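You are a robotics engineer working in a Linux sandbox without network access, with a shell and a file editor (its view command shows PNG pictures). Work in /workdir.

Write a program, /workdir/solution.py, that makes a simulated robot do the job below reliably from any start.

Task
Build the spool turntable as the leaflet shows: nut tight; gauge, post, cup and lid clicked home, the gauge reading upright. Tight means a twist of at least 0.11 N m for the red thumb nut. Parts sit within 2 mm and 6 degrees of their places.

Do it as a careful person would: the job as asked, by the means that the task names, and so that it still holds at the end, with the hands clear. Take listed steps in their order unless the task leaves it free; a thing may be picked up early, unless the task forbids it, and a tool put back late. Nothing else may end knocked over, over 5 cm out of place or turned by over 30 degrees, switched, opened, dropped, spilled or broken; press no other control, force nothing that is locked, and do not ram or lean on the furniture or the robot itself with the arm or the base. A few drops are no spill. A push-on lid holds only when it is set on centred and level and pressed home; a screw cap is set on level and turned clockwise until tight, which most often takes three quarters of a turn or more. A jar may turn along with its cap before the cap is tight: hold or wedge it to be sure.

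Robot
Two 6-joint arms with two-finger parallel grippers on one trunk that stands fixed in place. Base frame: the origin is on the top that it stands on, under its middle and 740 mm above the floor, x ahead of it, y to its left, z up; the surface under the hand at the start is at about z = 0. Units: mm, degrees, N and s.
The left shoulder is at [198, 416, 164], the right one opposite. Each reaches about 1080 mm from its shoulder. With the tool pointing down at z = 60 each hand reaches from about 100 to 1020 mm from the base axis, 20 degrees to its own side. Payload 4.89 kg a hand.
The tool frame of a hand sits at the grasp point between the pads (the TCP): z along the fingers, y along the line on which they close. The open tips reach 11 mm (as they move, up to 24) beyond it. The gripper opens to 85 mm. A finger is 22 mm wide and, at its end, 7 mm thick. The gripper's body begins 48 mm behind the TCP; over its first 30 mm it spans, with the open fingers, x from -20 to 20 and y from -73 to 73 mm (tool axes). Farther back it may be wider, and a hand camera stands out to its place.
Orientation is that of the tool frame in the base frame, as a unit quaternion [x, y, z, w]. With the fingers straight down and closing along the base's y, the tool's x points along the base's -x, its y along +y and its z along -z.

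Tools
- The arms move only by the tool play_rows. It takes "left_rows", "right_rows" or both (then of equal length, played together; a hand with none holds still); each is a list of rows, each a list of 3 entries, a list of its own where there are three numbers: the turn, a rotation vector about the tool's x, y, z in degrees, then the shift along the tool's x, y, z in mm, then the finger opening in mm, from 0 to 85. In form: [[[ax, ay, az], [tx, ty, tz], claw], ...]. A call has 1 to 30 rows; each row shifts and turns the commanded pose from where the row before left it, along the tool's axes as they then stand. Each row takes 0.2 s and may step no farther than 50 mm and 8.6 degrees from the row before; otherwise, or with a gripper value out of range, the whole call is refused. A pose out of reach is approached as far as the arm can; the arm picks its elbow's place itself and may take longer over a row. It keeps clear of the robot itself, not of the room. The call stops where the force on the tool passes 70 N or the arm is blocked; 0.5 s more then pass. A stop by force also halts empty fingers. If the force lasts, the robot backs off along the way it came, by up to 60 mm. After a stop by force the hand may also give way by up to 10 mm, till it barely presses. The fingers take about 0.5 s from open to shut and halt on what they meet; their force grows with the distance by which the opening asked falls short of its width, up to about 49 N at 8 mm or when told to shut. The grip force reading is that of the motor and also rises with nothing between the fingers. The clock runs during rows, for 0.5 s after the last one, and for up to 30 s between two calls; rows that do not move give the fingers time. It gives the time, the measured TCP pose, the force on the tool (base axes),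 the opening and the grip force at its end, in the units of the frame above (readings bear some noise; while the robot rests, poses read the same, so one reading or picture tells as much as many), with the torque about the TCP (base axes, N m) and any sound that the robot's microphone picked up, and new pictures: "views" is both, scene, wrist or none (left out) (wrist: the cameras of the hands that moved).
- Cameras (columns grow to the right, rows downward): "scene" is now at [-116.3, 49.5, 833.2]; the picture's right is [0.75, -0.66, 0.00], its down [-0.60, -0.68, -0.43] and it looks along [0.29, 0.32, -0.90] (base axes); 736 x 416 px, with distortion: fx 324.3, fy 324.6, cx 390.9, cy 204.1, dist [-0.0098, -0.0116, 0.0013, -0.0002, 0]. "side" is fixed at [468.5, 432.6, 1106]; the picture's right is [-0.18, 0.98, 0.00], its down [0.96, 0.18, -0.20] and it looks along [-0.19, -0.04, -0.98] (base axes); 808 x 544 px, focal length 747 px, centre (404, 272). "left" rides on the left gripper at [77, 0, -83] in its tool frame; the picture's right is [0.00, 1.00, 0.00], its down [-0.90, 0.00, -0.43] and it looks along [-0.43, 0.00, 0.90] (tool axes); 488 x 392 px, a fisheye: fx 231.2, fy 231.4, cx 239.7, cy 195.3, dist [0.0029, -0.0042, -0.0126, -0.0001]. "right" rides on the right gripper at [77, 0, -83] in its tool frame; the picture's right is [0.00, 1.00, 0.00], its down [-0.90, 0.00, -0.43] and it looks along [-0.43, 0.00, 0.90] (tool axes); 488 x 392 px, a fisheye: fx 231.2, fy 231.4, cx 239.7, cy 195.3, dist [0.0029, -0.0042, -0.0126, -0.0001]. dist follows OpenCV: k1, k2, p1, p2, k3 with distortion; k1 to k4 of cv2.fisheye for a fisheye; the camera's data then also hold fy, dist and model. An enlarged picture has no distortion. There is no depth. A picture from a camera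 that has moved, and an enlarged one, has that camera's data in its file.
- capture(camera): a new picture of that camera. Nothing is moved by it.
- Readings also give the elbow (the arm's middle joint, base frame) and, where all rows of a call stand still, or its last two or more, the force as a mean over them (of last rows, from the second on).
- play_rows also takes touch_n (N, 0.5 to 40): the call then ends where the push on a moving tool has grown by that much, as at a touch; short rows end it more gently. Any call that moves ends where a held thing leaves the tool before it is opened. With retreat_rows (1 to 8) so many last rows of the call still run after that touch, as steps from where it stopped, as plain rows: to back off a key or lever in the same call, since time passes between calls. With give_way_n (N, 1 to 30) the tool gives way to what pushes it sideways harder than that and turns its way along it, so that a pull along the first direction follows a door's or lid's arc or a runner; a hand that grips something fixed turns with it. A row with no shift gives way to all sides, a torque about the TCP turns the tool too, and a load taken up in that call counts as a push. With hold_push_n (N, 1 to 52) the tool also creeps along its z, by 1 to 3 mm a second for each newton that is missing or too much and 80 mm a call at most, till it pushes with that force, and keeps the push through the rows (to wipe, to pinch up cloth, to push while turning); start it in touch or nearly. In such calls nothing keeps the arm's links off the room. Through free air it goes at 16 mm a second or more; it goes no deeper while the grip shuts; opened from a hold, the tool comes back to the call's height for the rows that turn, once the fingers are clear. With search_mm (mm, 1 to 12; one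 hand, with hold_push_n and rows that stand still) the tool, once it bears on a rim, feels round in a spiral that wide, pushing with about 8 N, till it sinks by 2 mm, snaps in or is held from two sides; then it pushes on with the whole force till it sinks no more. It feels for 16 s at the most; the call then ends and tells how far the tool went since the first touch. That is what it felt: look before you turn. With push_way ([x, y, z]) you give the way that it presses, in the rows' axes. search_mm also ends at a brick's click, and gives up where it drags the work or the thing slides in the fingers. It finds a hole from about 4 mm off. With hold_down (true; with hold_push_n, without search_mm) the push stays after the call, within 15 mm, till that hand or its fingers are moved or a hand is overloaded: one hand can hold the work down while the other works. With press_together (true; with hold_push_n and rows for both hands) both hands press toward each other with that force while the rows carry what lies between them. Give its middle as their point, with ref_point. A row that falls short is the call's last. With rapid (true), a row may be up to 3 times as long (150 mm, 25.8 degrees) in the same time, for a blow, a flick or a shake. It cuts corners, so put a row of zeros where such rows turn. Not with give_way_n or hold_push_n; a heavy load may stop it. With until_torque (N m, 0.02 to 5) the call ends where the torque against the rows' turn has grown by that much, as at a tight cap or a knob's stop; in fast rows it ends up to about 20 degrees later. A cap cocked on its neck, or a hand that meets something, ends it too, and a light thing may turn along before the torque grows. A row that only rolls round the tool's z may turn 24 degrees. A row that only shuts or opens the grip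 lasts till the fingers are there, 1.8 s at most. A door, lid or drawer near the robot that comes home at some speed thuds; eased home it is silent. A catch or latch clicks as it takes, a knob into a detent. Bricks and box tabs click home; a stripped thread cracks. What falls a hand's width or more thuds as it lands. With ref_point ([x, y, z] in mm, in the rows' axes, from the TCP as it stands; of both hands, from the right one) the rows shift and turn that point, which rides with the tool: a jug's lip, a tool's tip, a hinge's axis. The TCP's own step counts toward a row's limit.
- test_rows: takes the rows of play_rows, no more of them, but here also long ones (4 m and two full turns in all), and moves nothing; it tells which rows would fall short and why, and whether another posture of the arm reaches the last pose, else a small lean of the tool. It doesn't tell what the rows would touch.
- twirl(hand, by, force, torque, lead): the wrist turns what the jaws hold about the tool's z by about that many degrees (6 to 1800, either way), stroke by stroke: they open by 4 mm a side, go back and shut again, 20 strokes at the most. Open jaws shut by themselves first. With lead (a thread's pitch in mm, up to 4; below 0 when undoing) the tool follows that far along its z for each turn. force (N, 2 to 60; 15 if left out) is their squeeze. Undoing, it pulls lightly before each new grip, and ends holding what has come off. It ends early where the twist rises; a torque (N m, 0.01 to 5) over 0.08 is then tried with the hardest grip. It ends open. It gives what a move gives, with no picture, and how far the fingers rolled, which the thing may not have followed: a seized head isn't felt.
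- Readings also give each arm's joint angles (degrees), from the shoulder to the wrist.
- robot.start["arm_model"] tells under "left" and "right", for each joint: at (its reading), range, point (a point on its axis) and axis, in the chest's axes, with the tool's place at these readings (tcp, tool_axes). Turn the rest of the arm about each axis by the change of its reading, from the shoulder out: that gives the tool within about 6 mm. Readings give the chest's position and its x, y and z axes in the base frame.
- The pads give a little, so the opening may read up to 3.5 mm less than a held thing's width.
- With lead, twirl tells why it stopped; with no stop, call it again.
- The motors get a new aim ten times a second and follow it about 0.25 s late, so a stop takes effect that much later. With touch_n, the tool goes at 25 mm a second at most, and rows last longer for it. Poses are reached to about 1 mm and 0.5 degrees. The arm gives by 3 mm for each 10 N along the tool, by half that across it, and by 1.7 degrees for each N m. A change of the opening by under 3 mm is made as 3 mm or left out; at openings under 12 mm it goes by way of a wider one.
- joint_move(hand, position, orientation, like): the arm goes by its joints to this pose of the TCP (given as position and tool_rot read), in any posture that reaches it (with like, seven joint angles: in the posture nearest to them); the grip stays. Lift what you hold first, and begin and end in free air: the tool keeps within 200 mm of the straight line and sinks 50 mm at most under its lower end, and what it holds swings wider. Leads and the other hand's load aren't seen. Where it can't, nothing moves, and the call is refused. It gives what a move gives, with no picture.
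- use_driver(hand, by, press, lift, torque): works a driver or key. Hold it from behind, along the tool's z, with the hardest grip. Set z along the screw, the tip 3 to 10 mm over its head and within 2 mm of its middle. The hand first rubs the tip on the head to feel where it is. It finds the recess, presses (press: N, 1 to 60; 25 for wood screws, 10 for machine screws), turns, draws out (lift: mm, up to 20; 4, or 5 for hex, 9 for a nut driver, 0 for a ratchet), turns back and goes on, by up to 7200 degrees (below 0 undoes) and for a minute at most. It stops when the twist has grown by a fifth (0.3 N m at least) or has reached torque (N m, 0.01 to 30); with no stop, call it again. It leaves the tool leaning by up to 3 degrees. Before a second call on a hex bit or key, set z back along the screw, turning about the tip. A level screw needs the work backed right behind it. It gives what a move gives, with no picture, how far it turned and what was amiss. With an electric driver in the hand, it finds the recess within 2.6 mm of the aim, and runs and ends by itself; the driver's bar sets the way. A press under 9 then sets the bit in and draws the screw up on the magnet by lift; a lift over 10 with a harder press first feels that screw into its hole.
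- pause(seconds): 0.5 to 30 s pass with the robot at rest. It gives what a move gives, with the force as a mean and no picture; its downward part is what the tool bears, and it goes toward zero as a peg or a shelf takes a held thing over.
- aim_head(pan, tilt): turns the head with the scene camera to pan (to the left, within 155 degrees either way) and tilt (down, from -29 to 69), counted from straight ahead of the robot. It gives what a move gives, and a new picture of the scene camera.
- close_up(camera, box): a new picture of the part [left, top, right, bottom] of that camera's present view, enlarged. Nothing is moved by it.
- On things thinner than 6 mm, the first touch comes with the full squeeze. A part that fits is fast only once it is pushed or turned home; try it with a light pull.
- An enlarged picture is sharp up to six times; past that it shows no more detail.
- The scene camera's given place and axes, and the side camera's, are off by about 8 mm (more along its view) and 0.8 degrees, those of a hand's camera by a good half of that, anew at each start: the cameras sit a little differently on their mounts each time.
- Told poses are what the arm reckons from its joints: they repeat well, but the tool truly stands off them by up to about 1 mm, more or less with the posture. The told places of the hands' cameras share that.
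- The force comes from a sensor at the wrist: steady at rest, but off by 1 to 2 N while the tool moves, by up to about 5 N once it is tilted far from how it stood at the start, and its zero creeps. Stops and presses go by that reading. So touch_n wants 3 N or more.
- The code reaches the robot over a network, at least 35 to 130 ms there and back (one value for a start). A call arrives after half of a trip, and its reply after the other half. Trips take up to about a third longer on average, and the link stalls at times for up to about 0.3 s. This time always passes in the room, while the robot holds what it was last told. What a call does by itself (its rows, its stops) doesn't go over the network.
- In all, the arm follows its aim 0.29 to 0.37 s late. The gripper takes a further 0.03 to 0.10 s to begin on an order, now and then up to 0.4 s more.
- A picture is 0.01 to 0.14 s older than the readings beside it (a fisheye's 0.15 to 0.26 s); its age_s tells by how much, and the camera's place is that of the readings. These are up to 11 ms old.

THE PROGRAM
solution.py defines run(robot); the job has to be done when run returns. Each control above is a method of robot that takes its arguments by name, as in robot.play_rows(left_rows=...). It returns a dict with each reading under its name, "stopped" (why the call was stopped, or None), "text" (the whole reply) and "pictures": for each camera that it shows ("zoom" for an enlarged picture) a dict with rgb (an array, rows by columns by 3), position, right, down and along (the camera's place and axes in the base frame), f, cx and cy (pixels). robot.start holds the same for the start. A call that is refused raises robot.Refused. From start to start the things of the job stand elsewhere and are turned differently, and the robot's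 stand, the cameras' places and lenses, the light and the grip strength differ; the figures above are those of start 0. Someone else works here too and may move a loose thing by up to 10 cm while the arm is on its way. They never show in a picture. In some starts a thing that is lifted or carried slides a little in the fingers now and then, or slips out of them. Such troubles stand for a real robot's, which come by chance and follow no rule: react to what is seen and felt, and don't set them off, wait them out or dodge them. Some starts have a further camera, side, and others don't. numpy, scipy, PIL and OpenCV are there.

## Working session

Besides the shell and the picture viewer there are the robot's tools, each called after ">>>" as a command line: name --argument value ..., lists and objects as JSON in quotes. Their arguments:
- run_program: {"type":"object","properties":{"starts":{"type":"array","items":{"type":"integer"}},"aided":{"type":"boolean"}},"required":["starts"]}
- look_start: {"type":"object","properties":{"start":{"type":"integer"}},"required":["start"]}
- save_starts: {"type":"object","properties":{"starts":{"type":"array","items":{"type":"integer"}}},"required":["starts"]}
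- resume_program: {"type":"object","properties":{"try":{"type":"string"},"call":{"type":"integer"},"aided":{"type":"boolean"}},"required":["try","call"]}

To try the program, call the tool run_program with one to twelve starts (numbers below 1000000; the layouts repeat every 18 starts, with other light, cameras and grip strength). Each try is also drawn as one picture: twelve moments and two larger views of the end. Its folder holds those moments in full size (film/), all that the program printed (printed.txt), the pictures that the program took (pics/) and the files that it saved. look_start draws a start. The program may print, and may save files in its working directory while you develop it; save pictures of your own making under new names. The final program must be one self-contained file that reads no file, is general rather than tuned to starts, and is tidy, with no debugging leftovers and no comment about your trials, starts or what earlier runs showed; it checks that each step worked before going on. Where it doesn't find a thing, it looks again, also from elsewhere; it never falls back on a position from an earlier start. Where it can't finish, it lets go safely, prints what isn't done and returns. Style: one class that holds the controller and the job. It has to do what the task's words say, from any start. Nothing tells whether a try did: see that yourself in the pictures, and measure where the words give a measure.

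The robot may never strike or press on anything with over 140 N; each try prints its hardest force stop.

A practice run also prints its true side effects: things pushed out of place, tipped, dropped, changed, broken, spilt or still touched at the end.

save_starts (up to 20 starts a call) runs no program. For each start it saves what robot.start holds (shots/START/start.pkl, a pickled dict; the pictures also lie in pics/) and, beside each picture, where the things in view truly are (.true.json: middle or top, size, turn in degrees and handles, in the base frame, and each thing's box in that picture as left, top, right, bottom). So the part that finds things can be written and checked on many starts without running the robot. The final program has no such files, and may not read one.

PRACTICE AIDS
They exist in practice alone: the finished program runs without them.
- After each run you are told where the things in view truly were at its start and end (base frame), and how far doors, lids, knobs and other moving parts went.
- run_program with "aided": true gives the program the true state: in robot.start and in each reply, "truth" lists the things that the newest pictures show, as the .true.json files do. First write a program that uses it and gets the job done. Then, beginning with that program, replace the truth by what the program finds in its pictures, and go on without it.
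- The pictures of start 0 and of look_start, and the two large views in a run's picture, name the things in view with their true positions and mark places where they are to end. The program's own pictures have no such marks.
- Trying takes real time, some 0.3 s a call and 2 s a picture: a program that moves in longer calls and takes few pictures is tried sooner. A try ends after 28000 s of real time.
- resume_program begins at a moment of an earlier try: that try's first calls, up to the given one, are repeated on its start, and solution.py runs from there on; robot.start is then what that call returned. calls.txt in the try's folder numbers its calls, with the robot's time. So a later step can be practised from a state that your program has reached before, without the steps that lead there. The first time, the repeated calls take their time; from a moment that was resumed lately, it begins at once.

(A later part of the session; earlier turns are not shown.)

>>> run_program --starts '[164,165,166,167,168,169,170,171,172,173,174,175]'

```text
start 164: the program ran to its end; ended at 1189 s after 623 calls; force stops 0; side effects: none; picture: runs/063_start164/film.png
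truly, at the start (base frame, mm): turntable base middle [252.0, 443.0, 31.0], turned -81.0 degrees; race disc middle [100.0, 644.0, 7.0], turned -107.0 degrees; ball cage middle [149.0, 802.0, 7.0], turned -58.0 degrees; spool platter middle [60.0, 285.0, 10.0], turned -114.0 degrees; sample spool middle [420.0, 126.0, 22.0], turned -116.0 degrees; steel ball middle [291.0, 716.0, 13.0], turned -97.0 degrees; steel ball middle [286.0, 670.0, 13.0], turned -97.0 degrees; steel ball middle [280.0, 625.0, 13.0], turned -97.0 degrees; steel ball middle [337.0, 711.0, 13.0], turned -97.0 degrees; steel ball middle [331.0, 665.0, 13.0], turned -97.0 degrees; steel ball middle [326.0, 619.0, 13.0], turned -97.0 degrees; felt plug middle [342.0, 293.0, 9.0], turned -77.0 degrees; desiccant pod middle [222.0, 686.0, 20.0], turned -72.0 degrees; desiccant pod middle [262.0, 836.0, 20.0], turned -91.0 degrees; red thumb nut middle [160.0, 149.0, 7.0], turned -92.0 degrees; wiper post middle [216.0, 247.0, 24.0], turned -85.0 degrees
truly, at the end (base frame, mm): turntable base middle [275.0, 412.0, 31.0], turned -81.0 degrees; race disc middle [271.0, 437.0, 19.0], turned 157.0 degrees; ball cage middle [271.0, 438.0, 22.0], turned -141.0 degrees; spool platter middle [271.0, 437.0, 40.0], turned 165.0 degrees; sample spool middle [270.0, 437.0, 58.0], turned -152.0 degrees; steel ball middle [237.0, 451.0, 23.0], turned -172.0 degrees; steel ball middle [300.0, 460.0, 23.0], turned -126.0 degrees; steel ball middle [277.0, 402.0, 23.0], turned 128.0 degrees; steel ball middle [243.0, 415.0, 23.0], turned -136.0 degrees; steel ball middle [266.0, 474.0, 23.0], turned -79.0 degrees; steel ball middle [306.0, 425.0, 23.0], turned -171.0 degrees; felt plug middle [328.0, 340.0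, 72.0], turned -98.0 degrees; desiccant pod middle [211.0, 495.0, 32.0], turned -154.0 degrees; desiccant pod middle [310.0, 510.0, 32.0], turned -112.0 degrees; red thumb nut middle [271.0, 437.0, 58.0], turned -158.0 degrees; wiper post middle [328.0, 340.0, 36.0], turned -92.0 degrees

start 165: the program ran to its end; ended at 1231 s after 631 calls; force stops 0; side effects: none; picture: runs/063_start165/film.png
truly, at the start (base frame, mm): turntable base middle [298.0, 423.0, 31.0], turned -91.0 degrees; race disc middle [241.0, 625.0, 7.0], turned -103.0 degrees; ball cage middle [169.0, 762.0, 7.0], turned -101.0 degrees; spool platter middle [189.0, 225.0, 10.0], turned -107.0 degrees; sample spool middle [523.0, 111.0, 22.0], turned -55.0 degrees; steel ball middle [387.0, 694.0, 13.0], turned -83.0 degrees; steel ball middle [392.0, 648.0, 13.0], turned -83.0 degrees; steel ball middle [397.0, 602.0, 13.0], turned -83.0 degrees; steel ball middle [433.0, 699.0, 13.0], turned -83.0 degrees; steel ball middle [438.0, 653.0, 13.0], turned -83.0 degrees; steel ball middle [443.0, 608.0, 13.0], turned -83.0 degrees; felt plug middle [475.0, 223.0, 9.0], turned -75.0 degrees; desiccant pod middle [275.0, 811.0, 20.0], turned -96.0 degrees; desiccant pod middle [580.0, 755.0, 20.0], turned -64.0 degrees; red thumb nut middle [163.0, 118.0, 7.0], turned -58.0 degrees; wiper post middle [360.0, 248.0, 24.0], turned -122.0 degrees
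truly, at the end (base frame, mm): turntable base middle [296.0, 417.0, 31.0], turned -90.0 degrees; race disc middle [296.0, 442.0, 19.0], turned -132.0 degrees; ball cage middle [297.0, 442.0, 22.0], turned -149.0 degrees; spool platter middle [297.0, 442.0, 40.0], turned 162.0 degrees; sample spool middle [297.0, 442.0, 58.0], turned -87.0 degrees; steel ball middle [265.0, 460.0, 23.0], turned -158.0 degrees; steel ball middle [328.0, 461.0, 23.0], turned -112.0 degrees; steel ball middle [297.0, 405.0, 23.0], turned -53.0 degrees; steel ball middle [264.0, 422.0, 23.0], turned -111.0 degrees; steel ball middle [296.0, 479.0, 23.0], turned -51.0 degrees; steel ball middle [328.0, 424.0, 23.0], turned 22.0 degrees; felt plug middle [339.0, 337.0, 72.0], turned -60.0 degrees; desiccant pod middle [246.0, 508.0, 32.0], turned -143.0 degrees; desiccant pod middle [346.0, 508.0, 32.0], turned 59.0 degrees; red thumb nut middle [296.0, 442.0, 58.0], turned -141.0 degrees; wiper post middle [339.0, 337.0, 36.0], turned -134.0 degrees

start 166: the program ran to its end; ended at 1241 s after 631 calls; force stops 0; side effects: none; picture: runs/063_start166/film.png
truly, at the start (base frame, mm): turntable base middle [210.0, 419.0, 31.0], turned -92.0 degrees; race disc middle [72.0, 627.0, 7.0], turned -119.0 degrees; ball cage middle [122.0, 778.0, 7.0], turned -77.0 degrees; spool platter middle [188.0, 217.0, 10.0], turned -89.0 degrees; sample spool middle [403.0, 112.0, 22.0], turned -128.0 degrees; steel ball middle [300.0, 713.0, 13.0], turned -90.0 degrees; steel ball middle [300.0, 667.0, 13.0], turned -90.0 degrees; steel ball middle [300.0, 621.0, 13.0], turned -90.0 degrees; steel ball middle [346.0, 713.0, 13.0], turned -90.0 degrees; steel ball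 middle [346.0, 667.0, 13.0], turned -90.0 degrees; steel ball middle [346.0, 621.0, 13.0], turned -90.0 degrees; felt plug middle [294.0, 166.0, 9.0], turned -103.0 degrees; desiccant pod middle [240.0, 707.0, 20.0], turned -63.0 degrees; desiccant pod middle [411.0, 717.0, 20.0], turned -78.0 degrees; red thumb nut middle [9.0, 235.0, 7.0], turned -92.0 degrees; wiper post middle [296.0, 268.0, 24.0], turned -69.0 degrees
truly, at the end (base frame, mm): turntable base middle [254.0, 402.0, 31.0], turned -100.0 degrees; race disc middle [258.0, 427.0, 19.0], turned 141.0 degrees; ball cage middle [258.0, 427.0, 22.0], turned -160.0 degrees; spool platter middle [258.0, 427.0, 40.0], turned -159.0 degrees; sample spool middle [258.0, 427.0, 58.0], turned -156.0 degrees; steel ball middle [231.0, 451.0, 23.0], turned 176.0 degrees; steel ball middle [293.0, 441.0, 23.0], turned -135.0 degrees; steel ball middle [252.0, 392.0, 23.0], turned 139.0 degrees; steel ball middle [224.0, 415.0, 23.0], turned -147.0 degrees; steel ball middle [264.0, 463.0, 23.0], turned -90.0 degrees; steel ball middle [286.0, 405.0, 23.0], turned -15.0 degrees; felt plug middle [281.0, 316.0, 72.0], turned -103.0 degrees; desiccant pod middle [220.0, 500.0, 32.0], turned -118.0 degrees; desiccant pod middle [318.0, 483.0, 32.0], turned -89.0 degrees; red thumb nut middle [258.0, 427.0, 58.0], turned -162.0 degrees; wiper post middle [282.0, 316.0, 36.0], turned -49.0 degrees

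start 167: the program ran to its end; ended at 1470 s after 746 calls; force stops 0; side effects: none; picture: runs/063_start167/film.png
truly, at the start (base frame, mm): turntable base middle [306.0, 430.0, 31.0], turned -98.0 degrees; race disc middle [188.0, 629.0, 7.0], turned -107.0 degrees; ball cage middle [281.0, 787.0, 7.0], turned -83.0 degrees; spool platter middle [289.0, 229.0, 10.0], turned -98.0 degrees; sample spool middle [490.0, 94.0, 22.0], turned -71.0 degrees; steel ball middle [410.0, 698.0, 13.0], turned -99.0 degrees; steel ball middle [402.0, 653.0, 13.0], turned -99.0 degrees; steel ball middle [395.0, 607.0, 13.0], turned -99.0 degrees; steel ball middle [455.0, 691.0, 13.0], turned -99.0 degrees; steel ball middle [448.0, 645.0, 13.0], turned -99.0 degrees; steel ball middle [441.0, 600.0, 13.0], turned -99.0 degrees; felt plug middle [470.0, 208.0, 9.0], turned -112.0 degrees; desiccant pod middle [333.0, 692.0, 20.0], turned -68.0 degrees; desiccant pod middle [526.0, 749.0, 20.0], turned -126.0 degrees; red thumb nut middle [128.0, 221.0, 7.0], turned -100.0 degrees; wiper post middle [478.0, 303.0, 24.0], turned -52.0 degrees
truly, at the end (base frame, mm): turntable base middle [301.0, 416.0, 31.0], turned -98.0 degrees; race disc middle [304.0, 441.0, 19.0], turned -162.0 degrees; ball cage middle [305.0, 441.0, 22.0], turned -98.0 degrees; spool platter middle [304.0, 440.0, 40.0], turned 178.0 degrees; sample spool middle [304.0, 441.0, 58.0], turned -95.0 degrees; steel ball middle [276.0, 463.0, 23.0], turned 173.0 degrees; steel ball middle [339.0, 454.0, 23.0], turned -127.0 degrees; steel ball middle [300.0, 405.0, 23.0], turned -69.0 degrees; steel ball middle [271.0, 427.0, 23.0], turned -129.0 degrees; steel ball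 middle [310.0, 477.0, 23.0], turned 126.0 degrees; steel ball middle [333.0, 418.0, 23.0], turned -9.0 degrees; felt plug middle [330.0, 331.0, 72.0], turned -91.0 degrees; desiccant pod middle [264.0, 513.0, 32.0], turned -62.0 degrees; desiccant pod middle [363.0, 499.0, 32.0], turned -135.0 degrees; red thumb nut middle [304.0, 441.0, 58.0], turned 169.0 degrees; wiper post middle [331.0, 331.0, 36.0], turned -33.0 degrees

start 168: the program ran to its end; ended at 1526 s after 786 calls; force stops 0; side effects: none; picture: runs/063_start168/film.png
truly, at the start (base frame, mm): turntable base middle [312.0, 441.0, 31.0], turned -80.0 degrees; race disc middle [294.0, 643.0, 7.0], turned -90.0 degrees; ball cage middle [203.0, 775.0, 7.0], turned -89.0 degrees; spool platter middle [229.0, 238.0, 10.0], turned -103.0 degrees; sample spool middle [499.0, 82.0, 22.0], turned -100.0 degrees; steel ball middle [394.0, 714.0, 13.0], turned -89.0 degrees; steel ball middle [394.0, 668.0, 13.0], turned -89.0 degrees; steel ball middle [395.0, 622.0, 13.0], turned -89.0 degrees; steel ball middle [440.0, 714.0, 13.0], turned -89.0 degrees; steel ball middle [440.0, 668.0, 13.0], turned -89.0 degrees; steel ball middle [441.0, 622.0, 13.0], turned -89.0 degrees; felt plug middle [447.0, 232.0, 9.0], turned -60.0 degrees; desiccant pod middle [333.0, 808.0, 20.0], turned -94.0 degrees; desiccant pod middle [457.0, 825.0, 20.0], turned -95.0 degrees; red thumb nut middle [329.0, 258.0, 7.0], turned -93.0 degrees; wiper post middle [370.0, 263.0, 24.0], turned -76.0 degrees
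truly, at the end (base frame, mm): turntable base middle [320.0, 412.0, 31.0], turned -80.0 degrees; race disc middle [316.0, 437.0, 19.0], turned -124.0 degrees; ball cage middle [316.0, 437.0, 22.0], turned -140.0 degrees; spool platter middle [316.0, 436.0, 40.0], turned -171.0 degrees; sample spool middle [316.0, 436.0, 58.0], turned -134.0 degrees; steel ball middle [282.0, 449.0, 23.0], turned -163.0 degrees; steel ball middle [344.0, 459.0, 23.0], turned -101.0 degrees; steel ball middle [323.0, 400.0, 23.0], turned -44.0 degrees; steel ball middle [289.0, 413.0, 23.0], turned -101.0 degrees; steel ball middle [310.0, 472.0, 23.0], turned 151.0 degrees; steel ball middle [351.0, 424.0, 23.0], turned 30.0 degrees; felt plug middle [376.0, 341.0, 72.0], turned -50.0 degrees; desiccant pod middle [255.0, 493.0, 32.0], turned -128.0 degrees; desiccant pod middle [353.0, 511.0, 32.0], turned -100.0 degrees; red thumb nut middle [316.0, 436.0, 58.0], turned -157.0 degrees; wiper post middle [376.0, 341.0, 36.0], turned -97.0 degrees

start 169: the program ran to its end; ended at 1321 s after 672 calls; force stops 0; side effects: none; picture: runs/063_start169/film.png
truly, at the start (base frame, mm): turntable base middle [283.0, 423.0, 31.0], turned -92.0 degrees; race disc middle [81.0, 553.0, 7.0], turned -96.0 degrees; ball cage middle [131.0, 770.0, 7.0], turned -64.0 degrees; spool platter middle [97.0, 249.0, 10.0], turned -115.0 degrees; sample spool middle [433.0, 121.0, 22.0], turned -123.0 degrees; steel ball middle [312.0, 699.0, 13.0], turned -85.0 degrees; steel ball middle [316.0, 653.0, 13.0], turned -85.0 degrees; steel ball middle [320.0, 607.0, 13.0], turned -85.0 degrees; steel ball middle [358.0, 703.0, 13.0], turned -85.0 degrees; steel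 ball middle [362.0, 657.0, 13.0], turned -85.0 degrees; steel ball middle [366.0, 612.0, 13.0], turned -85.0 degrees; felt plug middle [391.0, 313.0, 9.0], turned -92.0 degrees; desiccant pod middle [242.0, 779.0, 20.0], turned -76.0 degrees; desiccant pod middle [426.0, 739.0, 20.0], turned -74.0 degrees; red thumb nut middle [108.0, 125.0, 7.0], turned -59.0 degrees; wiper post middle [257.0, 223.0, 24.0], turned -86.0 degrees
truly, at the end (base frame, mm): turntable base middle [274.0, 422.0, 31.0], turned -96.0 degrees; race disc middle [277.0, 447.0, 19.0], turned -132.0 degrees; ball cage middle [278.0, 447.0, 22.0], turned -96.0 degrees; spool platter middle [277.0, 447.0, 40.0], turned 149.0 degrees; sample spool middle [277.0, 447.0, 58.0], turned -172.0 degrees; steel ball middle [249.0, 469.0, 23.0], turned -179.0 degrees; steel ball middle [312.0, 462.0, 23.0], turned -117.0 degrees; steel ball middle [273.0, 411.0, 23.0], turned 139.0 degrees; steel ball middle [245.0, 432.0, 23.0], turned -132.0 degrees; steel ball middle [282.0, 483.0, 23.0], turned -72.0 degrees; steel ball middle [307.0, 425.0, 23.0], turned -174.0 degrees; felt plug middle [308.0, 339.0, 72.0], turned -67.0 degrees; desiccant pod middle [334.0, 507.0, 32.0], turned -127.0 degrees; desiccant pod middle [235.0, 518.0, 32.0], turned -124.0 degrees; red thumb nut middle [277.0, 447.0, 58.0], turned -180.0 degrees; wiper post middle [308.0, 338.0, 36.0], turned -93.0 degrees

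start 170: the program ran to its end; ended at 1274 s after 660 calls; force stops 0; side effects: none; picture: runs/063_start170/film.png
truly, at the start (base frame, mm): turntable base middle [309.0, 429.0, 31.0], turned -110.0 degrees; race disc middle [255.0, 624.0, 7.0], turned -92.0 degrees; ball cage middle [194.0, 764.0, 7.0], turned -97.0 degrees; spool platter middle [285.0, 223.0, 10.0], turned -92.0 degrees; sample spool middle [467.0, 117.0, 22.0], turned -82.0 degrees; steel ball middle [380.0, 720.0, 13.0], turned -94.0 degrees; steel ball middle [376.0, 674.0, 13.0], turned -94.0 degrees; steel ball middle [373.0, 628.0, 13.0], turned -94.0 degrees; steel ball middle [426.0, 717.0, 13.0], turned -94.0 degrees; steel ball middle [422.0, 671.0, 13.0], turned -94.0 degrees; steel ball middle [419.0, 625.0, 13.0], turned -94.0 degrees; felt plug middle [532.0, 230.0, 9.0], turned -63.0 degrees; desiccant pod middle [309.0, 804.0, 20.0], turned -65.0 degrees; desiccant pod middle [397.0, 816.0, 20.0], turned -101.0 degrees; red thumb nut middle [165.0, 238.0, 7.0], turned -63.0 degrees; wiper post middle [456.0, 323.0, 24.0], turned -111.0 degrees
truly, at the end (base frame, mm): turntable base middle [303.0, 413.0, 31.0], turned -110.0 degrees; race disc middle [312.0, 437.0, 19.0], turned -127.0 degrees; ball cage middle [312.0, 437.0, 22.0], turned -170.0 degrees; spool platter middle [312.0, 437.0, 40.0], turned -172.0 degrees; sample spool middle [311.0, 437.0, 58.0], turned -131.0 degrees; steel ball middle [289.0, 465.0, 23.0], turned 161.0 degrees; steel ball middle [348.0, 443.0, 23.0], turned -137.0 degrees; steel ball middle [299.0, 403.0, 23.0], turned -95.0 degrees; steel ball middle [276.0, 431.0, 23.0], turned -125.0 degrees; steel ball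 middle [324.0, 472.0, 23.0], turned -78.0 degrees; steel ball middle [335.0, 409.0, 23.0], turned -5.0 degrees; felt plug middle [316.0, 324.0, 72.0], turned -52.0 degrees; desiccant pod middle [287.0, 516.0, 32.0], turned -85.0 degrees; desiccant pod middle [381.0, 481.0, 32.0], turned -50.0 degrees; red thumb nut middle [312.0, 437.0, 58.0], turned -158.0 degrees; wiper post middle [315.0, 324.0, 36.0], turned -86.0 degrees

start 171: the program ran to its end; ended at 1273 s after 651 calls; force stops 0; side effects: none; picture: runs/063_start171/film.png
truly, at the start (base frame, mm): turntable base middle [272.0, 415.0, 31.0], turned -94.0 degrees; race disc middle [114.0, 621.0, 7.0], turned -96.0 degrees; ball cage middle [105.0, 785.0, 7.0], turned -56.0 degrees; spool platter middle [66.0, 285.0, 10.0], turned -83.0 degrees; sample spool middle [424.0, 142.0, 22.0], turned -90.0 degrees; steel ball middle [302.0, 696.0, 13.0], turned -100.0 degrees; steel ball middle [294.0, 650.0, 13.0], turned -100.0 degrees; steel ball middle [286.0, 605.0, 13.0], turned -100.0 degrees; steel ball middle [347.0, 688.0, 13.0], turned -100.0 degrees; steel ball middle [339.0, 643.0, 13.0], turned -100.0 degrees; steel ball middle [332.0, 597.0, 13.0], turned -100.0 degrees; felt plug middle [250.0, 166.0, 9.0], turned -58.0 degrees; desiccant pod middle [302.0, 801.0, 20.0], turned -53.0 degrees; desiccant pod middle [233.0, 825.0, 20.0], turned -101.0 degrees; red thumb nut middle [140.0, 164.0, 7.0], turned -87.0 degrees; wiper post middle [275.0, 240.0, 24.0], turned -68.0 degrees
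truly, at the end (base frame, mm): turntable base middle [272.0, 415.0, 31.0], turned -94.0 degrees; race disc middle [274.0, 440.0, 19.0], turned -160.0 degrees; ball cage middle [274.0, 440.0, 22.0], turned -154.0 degrees; spool platter middle [273.0, 439.0, 40.0], turned -88.0 degrees; sample spool middle [273.0, 439.0, 58.0], turned -125.0 degrees; steel ball middle [244.0, 459.0, 23.0], turned 175.0 degrees; steel ball middle [307.0, 455.0, 23.0], turned -144.0 degrees; steel ball middle [271.0, 403.0, 23.0], turned 129.0 degrees; steel ball middle [242.0, 423.0, 23.0], turned -123.0 degrees; steel ball middle [276.0, 475.0, 23.0], turned -84.0 degrees; steel ball middle [304.0, 419.0, 23.0], turned 174.0 degrees; felt plug middle [308.0, 332.0, 72.0], turned -62.0 degrees; desiccant pod middle [228.0, 510.0, 32.0], turned -117.0 degrees; desiccant pod middle [328.0, 502.0, 32.0], turned -150.0 degrees; red thumb nut middle [273.0, 440.0, 58.0], turned -160.0 degrees; wiper post middle [308.0, 332.0, 36.0], turned -72.0 degrees

start 172: the program ran to its end; ended at 1296 s after 686 calls; force stops 0; side effects: none; picture: runs/063_start172/film.png
truly, at the start (base frame, mm): turntable base middle [303.0, 426.0, 31.0], turned -97.0 degrees; race disc middle [211.0, 620.0, 7.0], turned -92.0 degrees; ball cage middle [213.0, 780.0, 7.0], turned -98.0 degrees; spool platter middle [266.0, 234.0, 10.0], turned -94.0 degrees; sample spool middle [471.0, 110.0, 22.0], turned -102.0 degrees; steel ball middle [400.0, 702.0, 13.0], turned -100.0 degrees; steel ball middle [391.0, 656.0, 13.0], turned -100.0 degrees; steel ball middle [383.0, 611.0, 13.0], turned -100.0 degrees; steel ball middle [445.0, 694.0, 13.0], turned -100.0 degrees; steel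 ball middle [437.0, 648.0, 13.0], turned -100.0 degrees; steel ball middle [428.0, 603.0, 13.0], turned -100.0 degrees; felt plug middle [367.0, 271.0, 9.0], turned -95.0 degrees; desiccant pod middle [409.0, 821.0, 20.0], turned -107.0 degrees; desiccant pod middle [506.0, 718.0, 20.0], turned -122.0 degrees; red thumb nut middle [152.0, 129.0, 7.0], turned -82.0 degrees; wiper post middle [414.0, 341.0, 24.0], turned -118.0 degrees
truly, at the end (base frame, mm): turntable base middle [303.0, 413.0, 31.0], turned -97.0 degrees; race disc middle [307.0, 438.0, 19.0], turned -144.0 degrees; ball cage middle [307.0, 438.0, 22.0], turned -157.0 degrees; spool platter middle [307.0, 437.0, 40.0], turned -176.0 degrees; sample spool middle [306.0, 437.0, 58.0], turned -139.0 degrees; steel ball middle [278.0, 459.0, 23.0], turned 170.0 degrees; steel ball middle [341.0, 452.0, 23.0], turned -129.0 degrees; steel ball middle [304.0, 402.0, 23.0], turned -69.0 degrees; steel ball middle [275.0, 423.0, 23.0], turned -129.0 degrees; steel ball middle [311.0, 474.0, 23.0], turned 125.0 degrees; steel ball middle [337.0, 416.0, 23.0], turned 5.0 degrees; felt plug middle [336.0, 328.0, 72.0], turned -116.0 degrees; desiccant pod middle [364.0, 497.0, 32.0], turned -130.0 degrees; desiccant pod middle [265.0, 509.0, 32.0], turned -127.0 degrees; red thumb nut middle [306.0, 437.0, 58.0], turned -164.0 degrees; wiper post middle [335.0, 328.0, 36.0], turned -112.0 degrees

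start 173: the program ran to its end; ended at 1315 s after 673 calls; force stops 0; side effects: none; picture: runs/063_start173/film.png
truly, at the start (base frame, mm): turntable base middle [251.0, 424.0, 31.0], turned -96.0 degrees; race disc middle [88.0, 546.0, 7.0], turned -103.0 degrees; ball cage middle [170.0, 781.0, 7.0], turned -44.0 degrees; spool platter middle [90.0, 280.0, 10.0], turned -85.0 degrees; sample spool middle [376.0, 106.0, 22.0], turned -82.0 degrees; steel ball middle [284.0, 699.0, 13.0], turned -89.0 degrees; steel ball middle [285.0, 653.0, 13.0], turned -89.0 degrees; steel ball middle [285.0, 607.0, 13.0], turned -89.0 degrees; steel ball middle [330.0, 699.0, 13.0], turned -89.0 degrees; steel ball middle [331.0, 653.0, 13.0], turned -89.0 degrees; steel ball middle [331.0, 607.0, 13.0], turned -89.0 degrees; felt plug middle [274.0, 207.0, 9.0], turned -117.0 degrees; desiccant pod middle [197.0, 664.0, 20.0], turned -101.0 degrees; desiccant pod middle [279.0, 785.0, 20.0], turned -105.0 degrees; red thumb nut middle [159.0, 106.0, 7.0], turned -89.0 degrees; wiper post middle [296.0, 272.0, 24.0], turned -107.0 degrees
truly, at the end (base frame, mm): turntable base middle [265.0, 410.0, 31.0], turned -96.0 degrees; race disc middle [267.0, 435.0, 19.0], turned -108.0 degrees; ball cage middle [267.0, 435.0, 22.0], turned -95.0 degrees; spool platter middle [268.0, 435.0, 40.0], turned 180.0 degrees; sample spool middle [268.0, 434.0, 58.0], turned -116.0 degrees; steel ball middle [239.0, 456.0, 23.0], turned -177.0 degrees; steel ball middle [301.0, 450.0, 23.0], turned -135.0 degrees; steel ball middle [265.0, 399.0, 23.0], turned 156.0 degrees; steel ball middle [235.0, 420.0, 23.0], turned -111.0 degrees; steel ball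 middle [271.0, 472.0, 23.0], turned -82.0 degrees; steel ball middle [298.0, 413.0, 23.0], turned -173.0 degrees; felt plug middle [300.0, 326.0, 72.0], turned -107.0 degrees; desiccant pod middle [224.0, 506.0, 32.0], turned -167.0 degrees; desiccant pod middle [324.0, 496.0, 32.0], turned -127.0 degrees; red thumb nut middle [268.0, 435.0, 58.0], turned -154.0 degrees; wiper post middle [299.0, 326.0, 36.0], turned -127.0 degrees

start 174: the program ran to its end; ended at 1350 s after 647 calls; force stops 0; side effects: none; picture: runs/063_start174/film.png
truly, at the start (base frame, mm): turntable base middle [249.0, 432.0, 31.0], turned -69.0 degrees; race disc middle [156.0, 640.0, 7.0], turned -72.0 degrees; ball cage middle [146.0, 778.0, 7.0], turned -101.0 degrees; spool platter middle [97.0, 222.0, 10.0], turned -86.0 degrees; sample spool middle [367.0, 107.0, 22.0], turned -79.0 degrees; steel ball middle [272.0, 717.0, 13.0], turned -90.0 degrees; steel ball middle [271.0, 671.0, 13.0], turned -90.0 degrees; steel ball middle [271.0, 625.0, 13.0], turned -90.0 degrees; steel ball middle [318.0, 717.0, 13.0], turned -90.0 degrees; steel ball middle [317.0, 671.0, 13.0], turned -90.0 degrees; steel ball middle [317.0, 625.0, 13.0], turned -90.0 degrees; felt plug middle [265.0, 197.0, 9.0], turned -112.0 degrees; desiccant pod middle [258.0, 818.0, 20.0], turned -85.0 degrees; desiccant pod middle [386.0, 763.0, 20.0], turned -67.0 degrees; red thumb nut middle [86.0, 120.0, 7.0], turned -102.0 degrees; wiper post middle [234.0, 272.0, 24.0], turned -85.0 degrees
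truly, at the end (base frame, mm): turntable base middle [277.0, 412.0, 31.0], turned -69.0 degrees; race disc middle [268.0, 435.0, 19.0], turned -142.0 degrees; ball cage middle [268.0, 436.0, 22.0], turned 171.0 degrees; spool platter middle [268.0, 435.0, 40.0], turned -171.0 degrees; sample spool middle [268.0, 435.0, 58.0], turned -118.0 degrees; steel ball middle [231.0, 442.0, 23.0], turned -161.0 degrees; steel ball middle [291.0, 464.0, 23.0], turned -118.0 degrees; steel ball middle [282.0, 402.0, 23.0], turned 148.0 degrees; steel ball middle [246.0, 408.0, 23.0], turned -133.0 degrees; steel ball middle [255.0, 470.0, 23.0], turned -72.0 degrees; steel ball middle [305.0, 429.0, 23.0], turned -148.0 degrees; felt plug middle [345.0, 352.0, 72.0], turned -106.0 degrees; desiccant pod middle [292.0, 515.0, 32.0], turned -95.0 degrees; desiccant pod middle [199.0, 479.0, 32.0], turned -121.0 degrees; red thumb nut middle [269.0, 435.0, 58.0], turned 151.0 degrees; wiper post middle [345.0, 352.0, 36.0], turned -80.0 degrees

start 175: the program ran to its end; ended at 1314 s after 681 calls; force stops 0; side effects: none; picture: runs/063_start175/film.png
truly, at the start (base frame, mm): turntable base middle [366.0, 432.0, 31.0], turned -96.0 degrees; race disc middle [245.0, 628.0, 7.0], turned -90.0 degrees; ball cage middle [221.0, 777.0, 7.0], turned -110.0 degrees; spool platter middle [175.0, 286.0, 10.0], turned -99.0 degrees; sample spool middle [531.0, 105.0, 22.0], turned -103.0 degrees; steel ball middle [375.0, 706.0, 13.0], turned -82.0 degrees; steel ball middle [381.0, 660.0, 13.0], turned -82.0 degrees; steel ball middle [388.0, 614.0, 13.0], turned -82.0 degrees; steel ball middle [421.0, 712.0, 13.0], turned -82.0 degrees; steel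 ball middle [427.0, 666.0, 13.0], turned -82.0 degrees; steel ball middle [433.0, 621.0, 13.0], turned -82.0 degrees; felt plug middle [393.0, 282.0, 9.0], turned -122.0 degrees; desiccant pod middle [372.0, 777.0, 20.0], turned -108.0 degrees; desiccant pod middle [546.0, 712.0, 20.0], turned -70.0 degrees; red thumb nut middle [375.0, 191.0, 7.0], turned -101.0 degrees; wiper post middle [405.0, 230.0, 24.0], turned -75.0 degrees
truly, at the end (base frame, mm): turntable base middle [321.0, 408.0, 31.0], turned -98.0 degrees; race disc middle [324.0, 434.0, 19.0], turned -123.0 degrees; ball cage middle [324.0, 434.0, 22.0], turned -158.0 degrees; spool platter middle [324.0, 433.0, 40.0], turned 165.0 degrees; sample spool middle [324.0, 433.0, 58.0], turned -140.0 degrees; steel ball middle [294.0, 456.0, 23.0], turned -174.0 degrees; steel ball middle [357.0, 447.0, 23.0], turned -110.0 degrees; steel ball middle [318.0, 398.0, 23.0], turned -53.0 degrees; steel ball middle [290.0, 419.0, 23.0], turned -114.0 degrees; steel ball middle [328.0, 470.0, 23.0], turned 142.0 degrees; steel ball middle [352.0, 411.0, 23.0], turned 22.0 degrees; felt plug middle [352.0, 323.0, 72.0], turned 171.0 degrees; desiccant pod middle [383.0, 492.0, 32.0], turned -132.0 degrees; desiccant pod middle [284.0, 505.0, 32.0], turned -94.0 degrees; red thumb nut middle [324.0, 433.0, 58.0], turned -163.0 degrees; wiper post middle [352.0, 324.0, 36.0], turned -67.0 degrees
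```

```bash
cd /workdir; cmp solution.py dev/final_062.py && echo same; wc -c runs/063_*/printed.txt; cat dev/chk.py; cat dev/rc2.py
```

```text
same
0 runs/063_start164/printed.txt
0 runs/063_start165/printed.txt
0 runs/063_start166/printed.txt
0 runs/063_start167/printed.txt
0 runs/063_start168/printed.txt
0 runs/063_start169/printed.txt
0 runs/063_start170/printed.txt
0 runs/063_start171/printed.txt
0 runs/063_start172/printed.txt
0 runs/063_start173/printed.txt
0 runs/063_start174/printed.txt
0 runs/063_start175/printed.txt
0 total
# usage: chk.py BATCH : montage of the cage before the platter (/tmp/a.png) and of the last look at the base (/tmp/b.png)
import sys,glob,json,os,cv2,numpy as np
def blob(im):
    f=im.astype('f4')+4; b,g,r=cv2.split(f); m=((r>1.7*g)&(g>1.25*b)&(r>70)).astype('u1')
    n,l,st,c=cv2.connectedComponentsWithStats(cv2.morphologyEx(m,cv2.MORPH_CLOSE,np.ones((3,3))))
    k=1+st[1:,4].argmax() if n>1 else 0; return c[k],st[k]
A=[];B=[]
for run in sorted(glob.glob(f'/workdir/runs/{sys.argv[1]}_*')):
    P=sorted(glob.glob(run+'/pics/*.png'),key=lambda p:int(os.path.basename(p).split('_')[0]))
    last=max(k for k,p in enumerate(P) if p.endswith('_left.png'))
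    p=next(p for p in P[last:] if p.endswith('_right.png')); im=cv2.imread(p); c,st=blob(im); h=int(max(st[2:4])*0.62)
    t=cv2.resize(cv2.getRectSubPix(im,(2*h,2*h),(float(st[0]+st[2]/2),float(st[1]+st[3]/2))),(300,300),interpolation=cv2.INTER_CUBIC)
    cv2.putText(t,run[-3:],(4,18),0,0.6,(0,255,255),2); A.append(t)
    p=[p for p in P if p.endswith('_right.png')][-1]; im=cv2.imread(p)
    t=cv2.resize(im[50:300,115:365],(400,400),interpolation=cv2.INTER_CUBIC); cv2.putText(t,run[-3:],(4,18),0,0.6,(0,255,255),2); B.append(t)
for T,f in((A,'a'),(B,'b')):
    T+=[0*T[0]]*(-len(T)%4); cv2.imwrite(f'/tmp/{f}.png',np.vstack([np.hstack(T[k:k+4]) for k in range(0,len(T),4)]))
import glob,json,os,re,cv2,numpy as np
rows=[]
for run in sorted(glob.glob('/workdir/runs/04[34]_*')):
    P=sorted(glob.glob(run+'/pics/*.png'),key=lambda p:int(os.path.basename(p).split('_')[0]))
    s=''.join('z' if 'zoom' in p else 'C' for p in P); skip=-1
    for m in re.finditer(r'(?<=z)CC(?=z)',s):
        k=m.start()
        if k<30 or k>len(s)-5 or k<skip: continue
        skip=k+9
        T=[cv2.resize(cv2.imread(P[i]),(150,150),interpolation=cv2.INTER_AREA) for i in (k-3,k-2,k-1,k+1,k+2)]
        im=np.hstack(T); cv2.putText(im,run[-3:]+' #'+os.path.basename(P[k])[:3],(3,14),0,0.5,(0,255,255),2); rows.append(np.pad(im,((0,6),(0,14),(0,0))))
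print(len(rows)); rows+=[0*rows[0]]*(len(rows)%2)
cv2.imwrite('/tmp/a.png',np.vstack([np.hstack(rows[k:k+2]) for k in range(0,len(rows),2)]))
```

```bash
cd /workdir/dev && python3 chk.py 063 && cp /tmp/a.png /tmp/cage063.png && cp /tmp/b.png /tmp/end063.png && sed "s/04\[34\]_\*/063_*/" rc2.py > rc3.py && python3 rc3.py && cp /tmp/a.png /tmp/rec063.png; ls /tmp/*063.png
```

```text
11
/tmp/cage063.png
/tmp/end063.png
/tmp/rec063.png
```

View /tmp/end063.png

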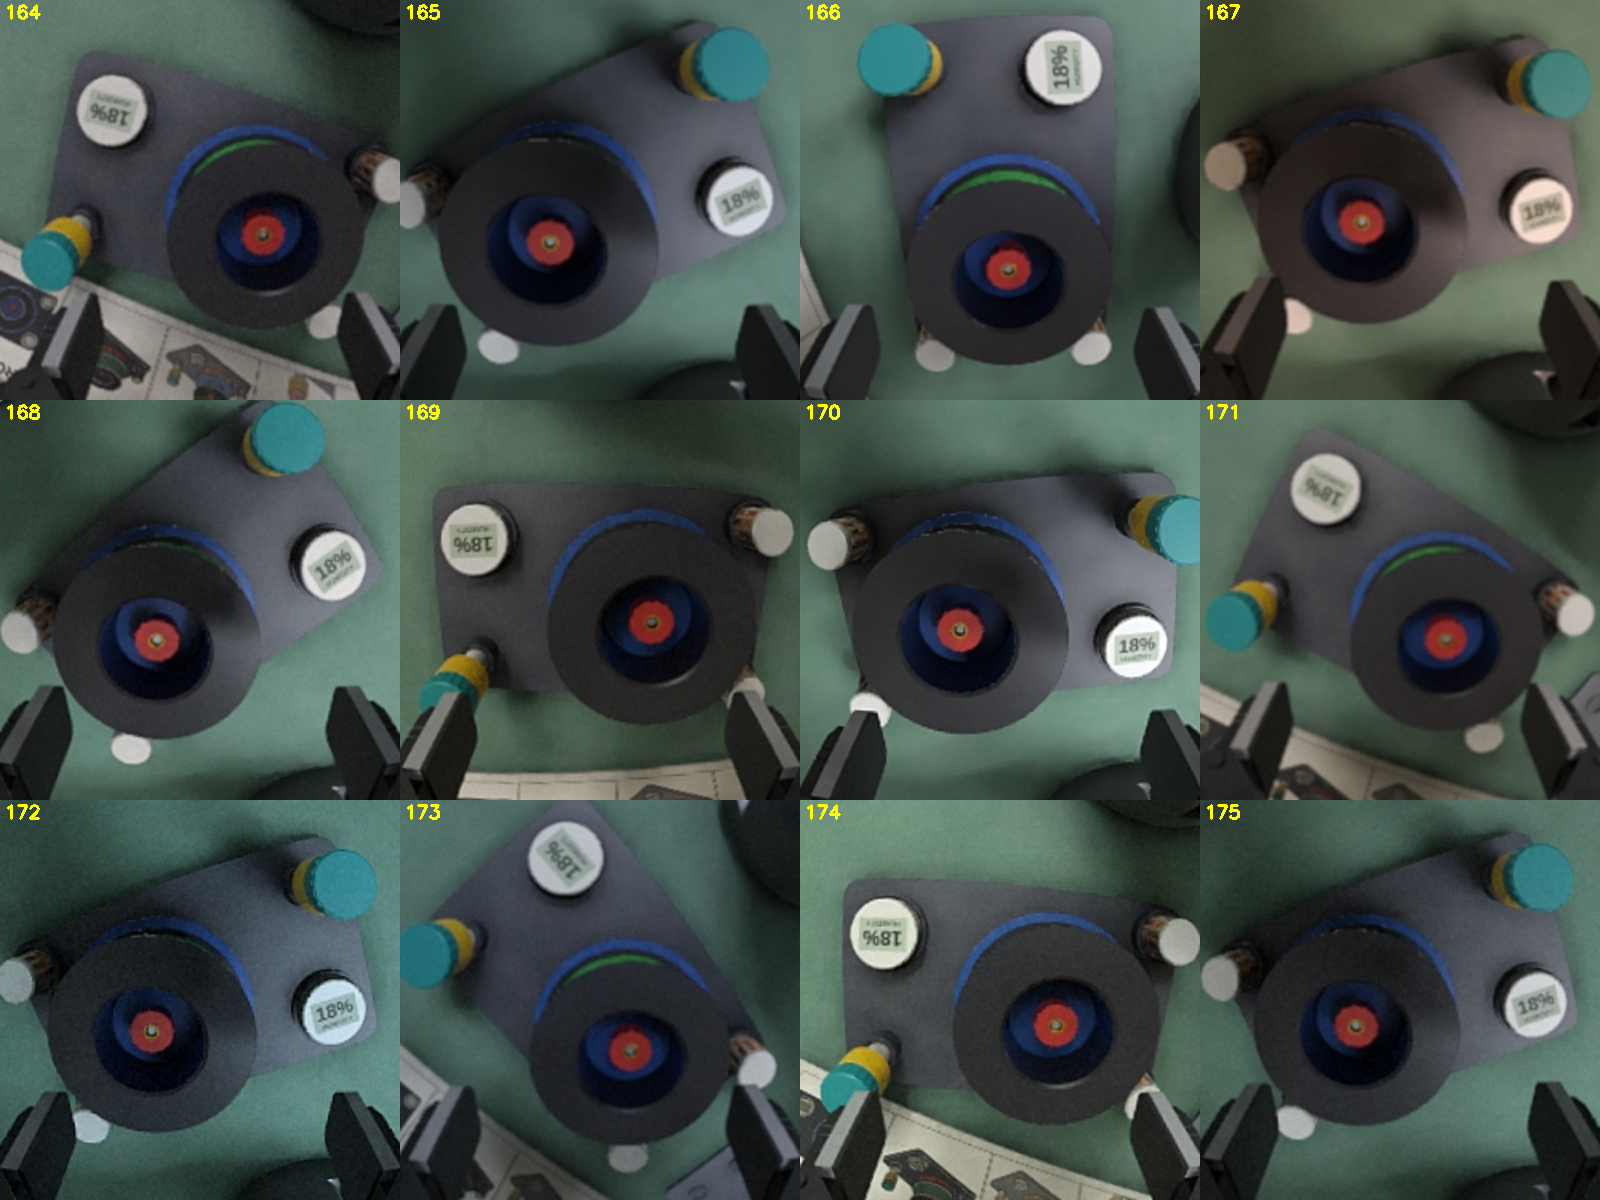

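View /tmp/cage063.png

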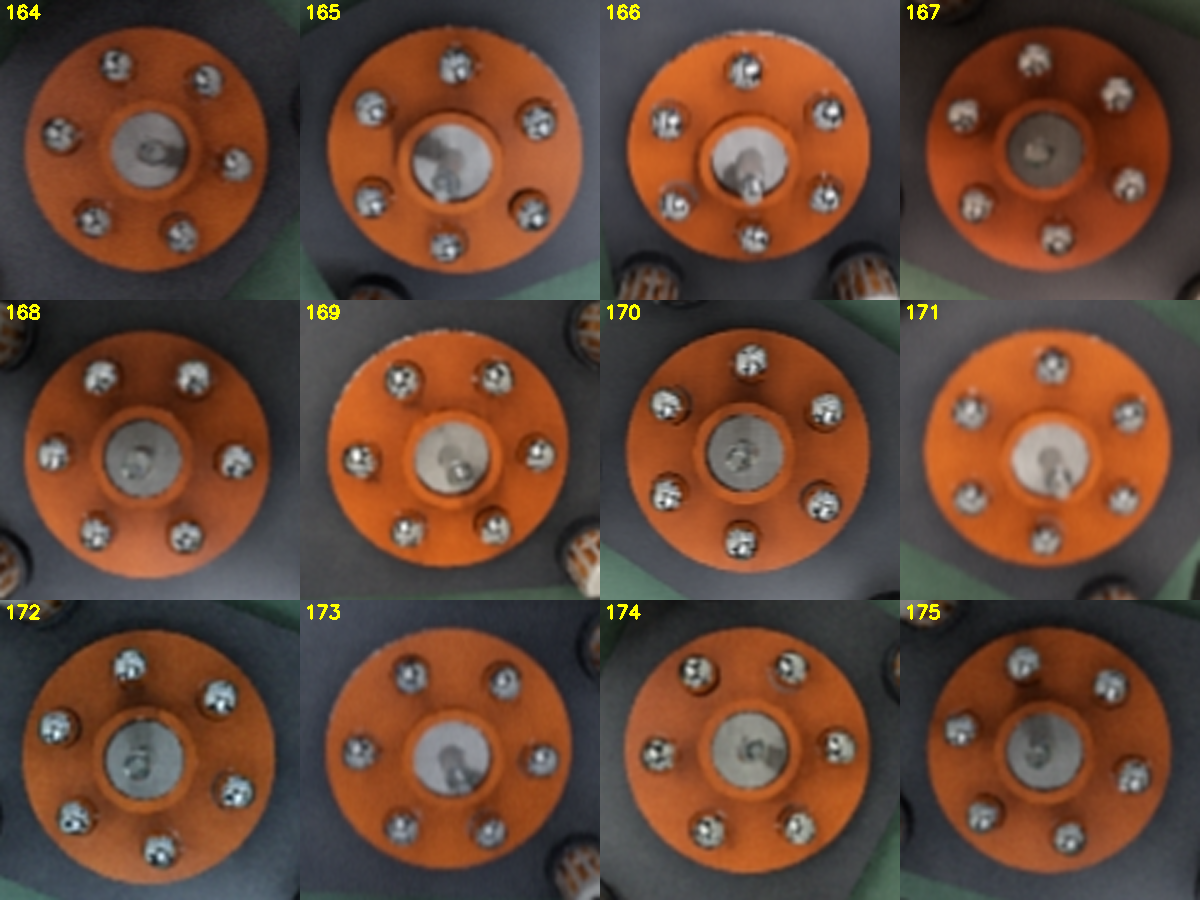

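View /tmp/rec063.png

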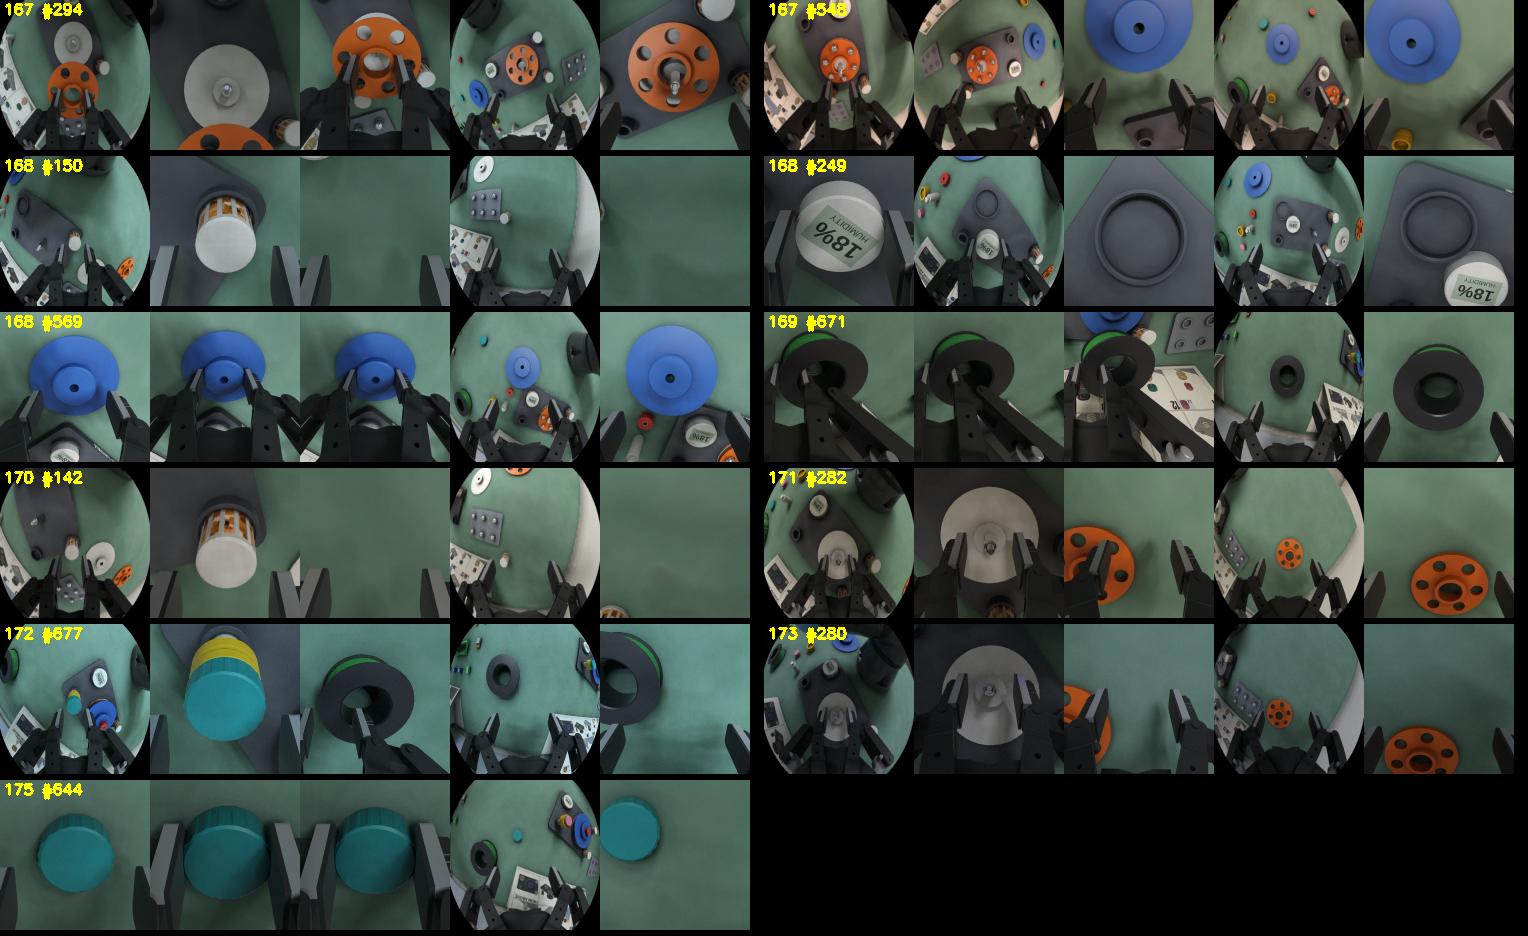

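```bash
cd /workdir/runs; head -3 063_start167/calls.txt | cut -c1-300; echo; for r in 062_* 063_*; do echo "$r $(wc -l < $r/calls.txt) $(grep -ciE 'left the|leaves|slip|thud' $r/calls.txt)"; done; echo; grep -iE 'left the|leaves|slip|thud' 06[23]_*/calls.txt | cut -c1-260 | head -40
```

```text
1 0.1 s test_rows
2 5.1 s play_rows
3 5.2 s test_rows

062_start155 795 0
062_start156 725 0
062_start157 630 0
062_start158 677 0
062_start159 664 0
062_start160 761 0
062_start161 676 0
062_start162 743 0
062_start163 631 0
063_start164 623 0
063_start165 631 0
063_start166 631 0
063_start167 746 0
063_start168 786 0
063_start169 672 0
063_start170 660 0
063_start171 651 0
063_start172 686 0
063_start173 673 0
063_start174 647 0
063_start175 681 0
```

```bash
cd /workdir/runs; for a in "167 280 298" "168 236 252" "168 558 572" "169 650 674" "175 634 648"; do set -- $a; echo "== $1"; sed -n "$2,$3p" 063_start$1/calls.txt | cut -c1-200; done
```

```text
== 167
280 515.9 s play_rows
281 516.1 s test_rows
282 523.0 s play_rows
283 524.6 s play_rows
284 524.7 s capture
285 525.0 s test_rows
286 531.7 s play_rows
287 531.8 s capture
288 532.4 s test_rows
289 535.8 s play_rows
290 535.9 s close_up
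291 536.0 s test_rows
292 541.4 s play_rows
293 541.5 s close_up
294 547.9 s test_rows
295 554.6 s play_rows
296 555.6 s play_rows
297 555.7 s capture
298 556.0 s capture
== 168
236 446.1 s close_up
237 456.5 s test_rows
238 460.7 s play_rows
239 460.8 s capture
240 461.0 s capture
241 461.1 s close_up
242 461.6 s test_rows
243 467.9 s play_rows
244 468.0 s close_up
245 469.9 s play_rows
246 472.0 s play_rows
247 473.7 s play_rows
248 474.8 s play_rows
249 474.9 s close_up
250 475.4 s close_up
251 476.0 s test_rows
252 479.1 s play_rows
== 168
558 1025.6 s play_rows
559 1025.7 s capture
560 1025.9 s capture
561 1025.9 s close_up
562 1026.1 s close_up
563 1026.2 s close_up
564 1026.3 s close_up
565 1026.4 s close_up
566 1026.5 s close_up
567 1026.7 s close_up
568 1027.2 s test_rows
569 1034.3 s play_rows
570 1035.4 s play_rows
571 1035.5 s close_up
572 1037.0 s play_rows
== 169
650 1286.8 s test_rows
651 1290.0 s play_rows
652 1290.1 s close_up
653 1292.4 s play_rows
654 1293.9 s play_rows
655 1296.2 s play_rows
656 1296.3 s close_up
657 1297.8 s play_rows
658 1299.9 s play_rows
659 1300.0 s capture
660 1300.2 s close_up
661 1300.3 s test_rows
662 1303.4 s play_rows
663 1303.5 s capture
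664 1303.7 s capture
665 1303.8 s close_up
666 1304.1 s test_rows
667 1310.8 s play_rows
668 1312.0 s play_rows
669 1312.1 s test_rows
670 1318.8 s play_rows
671 1319.9 s play_rows
672 1321.3 s play_rows
== 175
634 1231.5 s play_rows
635 1233.0 s play_rows
636 1235.0 s play_rows
637 1237.3 s play_rows
638 1239.6 s play_rows
639 1241.9 s play_rows
640 1243.7 s play_rows
641 1245.4 s play_rows
642 1245.5 s capture
643 1245.6 s close_up
644 1246.1 s test_rows
645 1252.8 s play_rows
646 1253.6 s play_rows
647 1253.7 s close_up
648 1255.2 s play_rows
```

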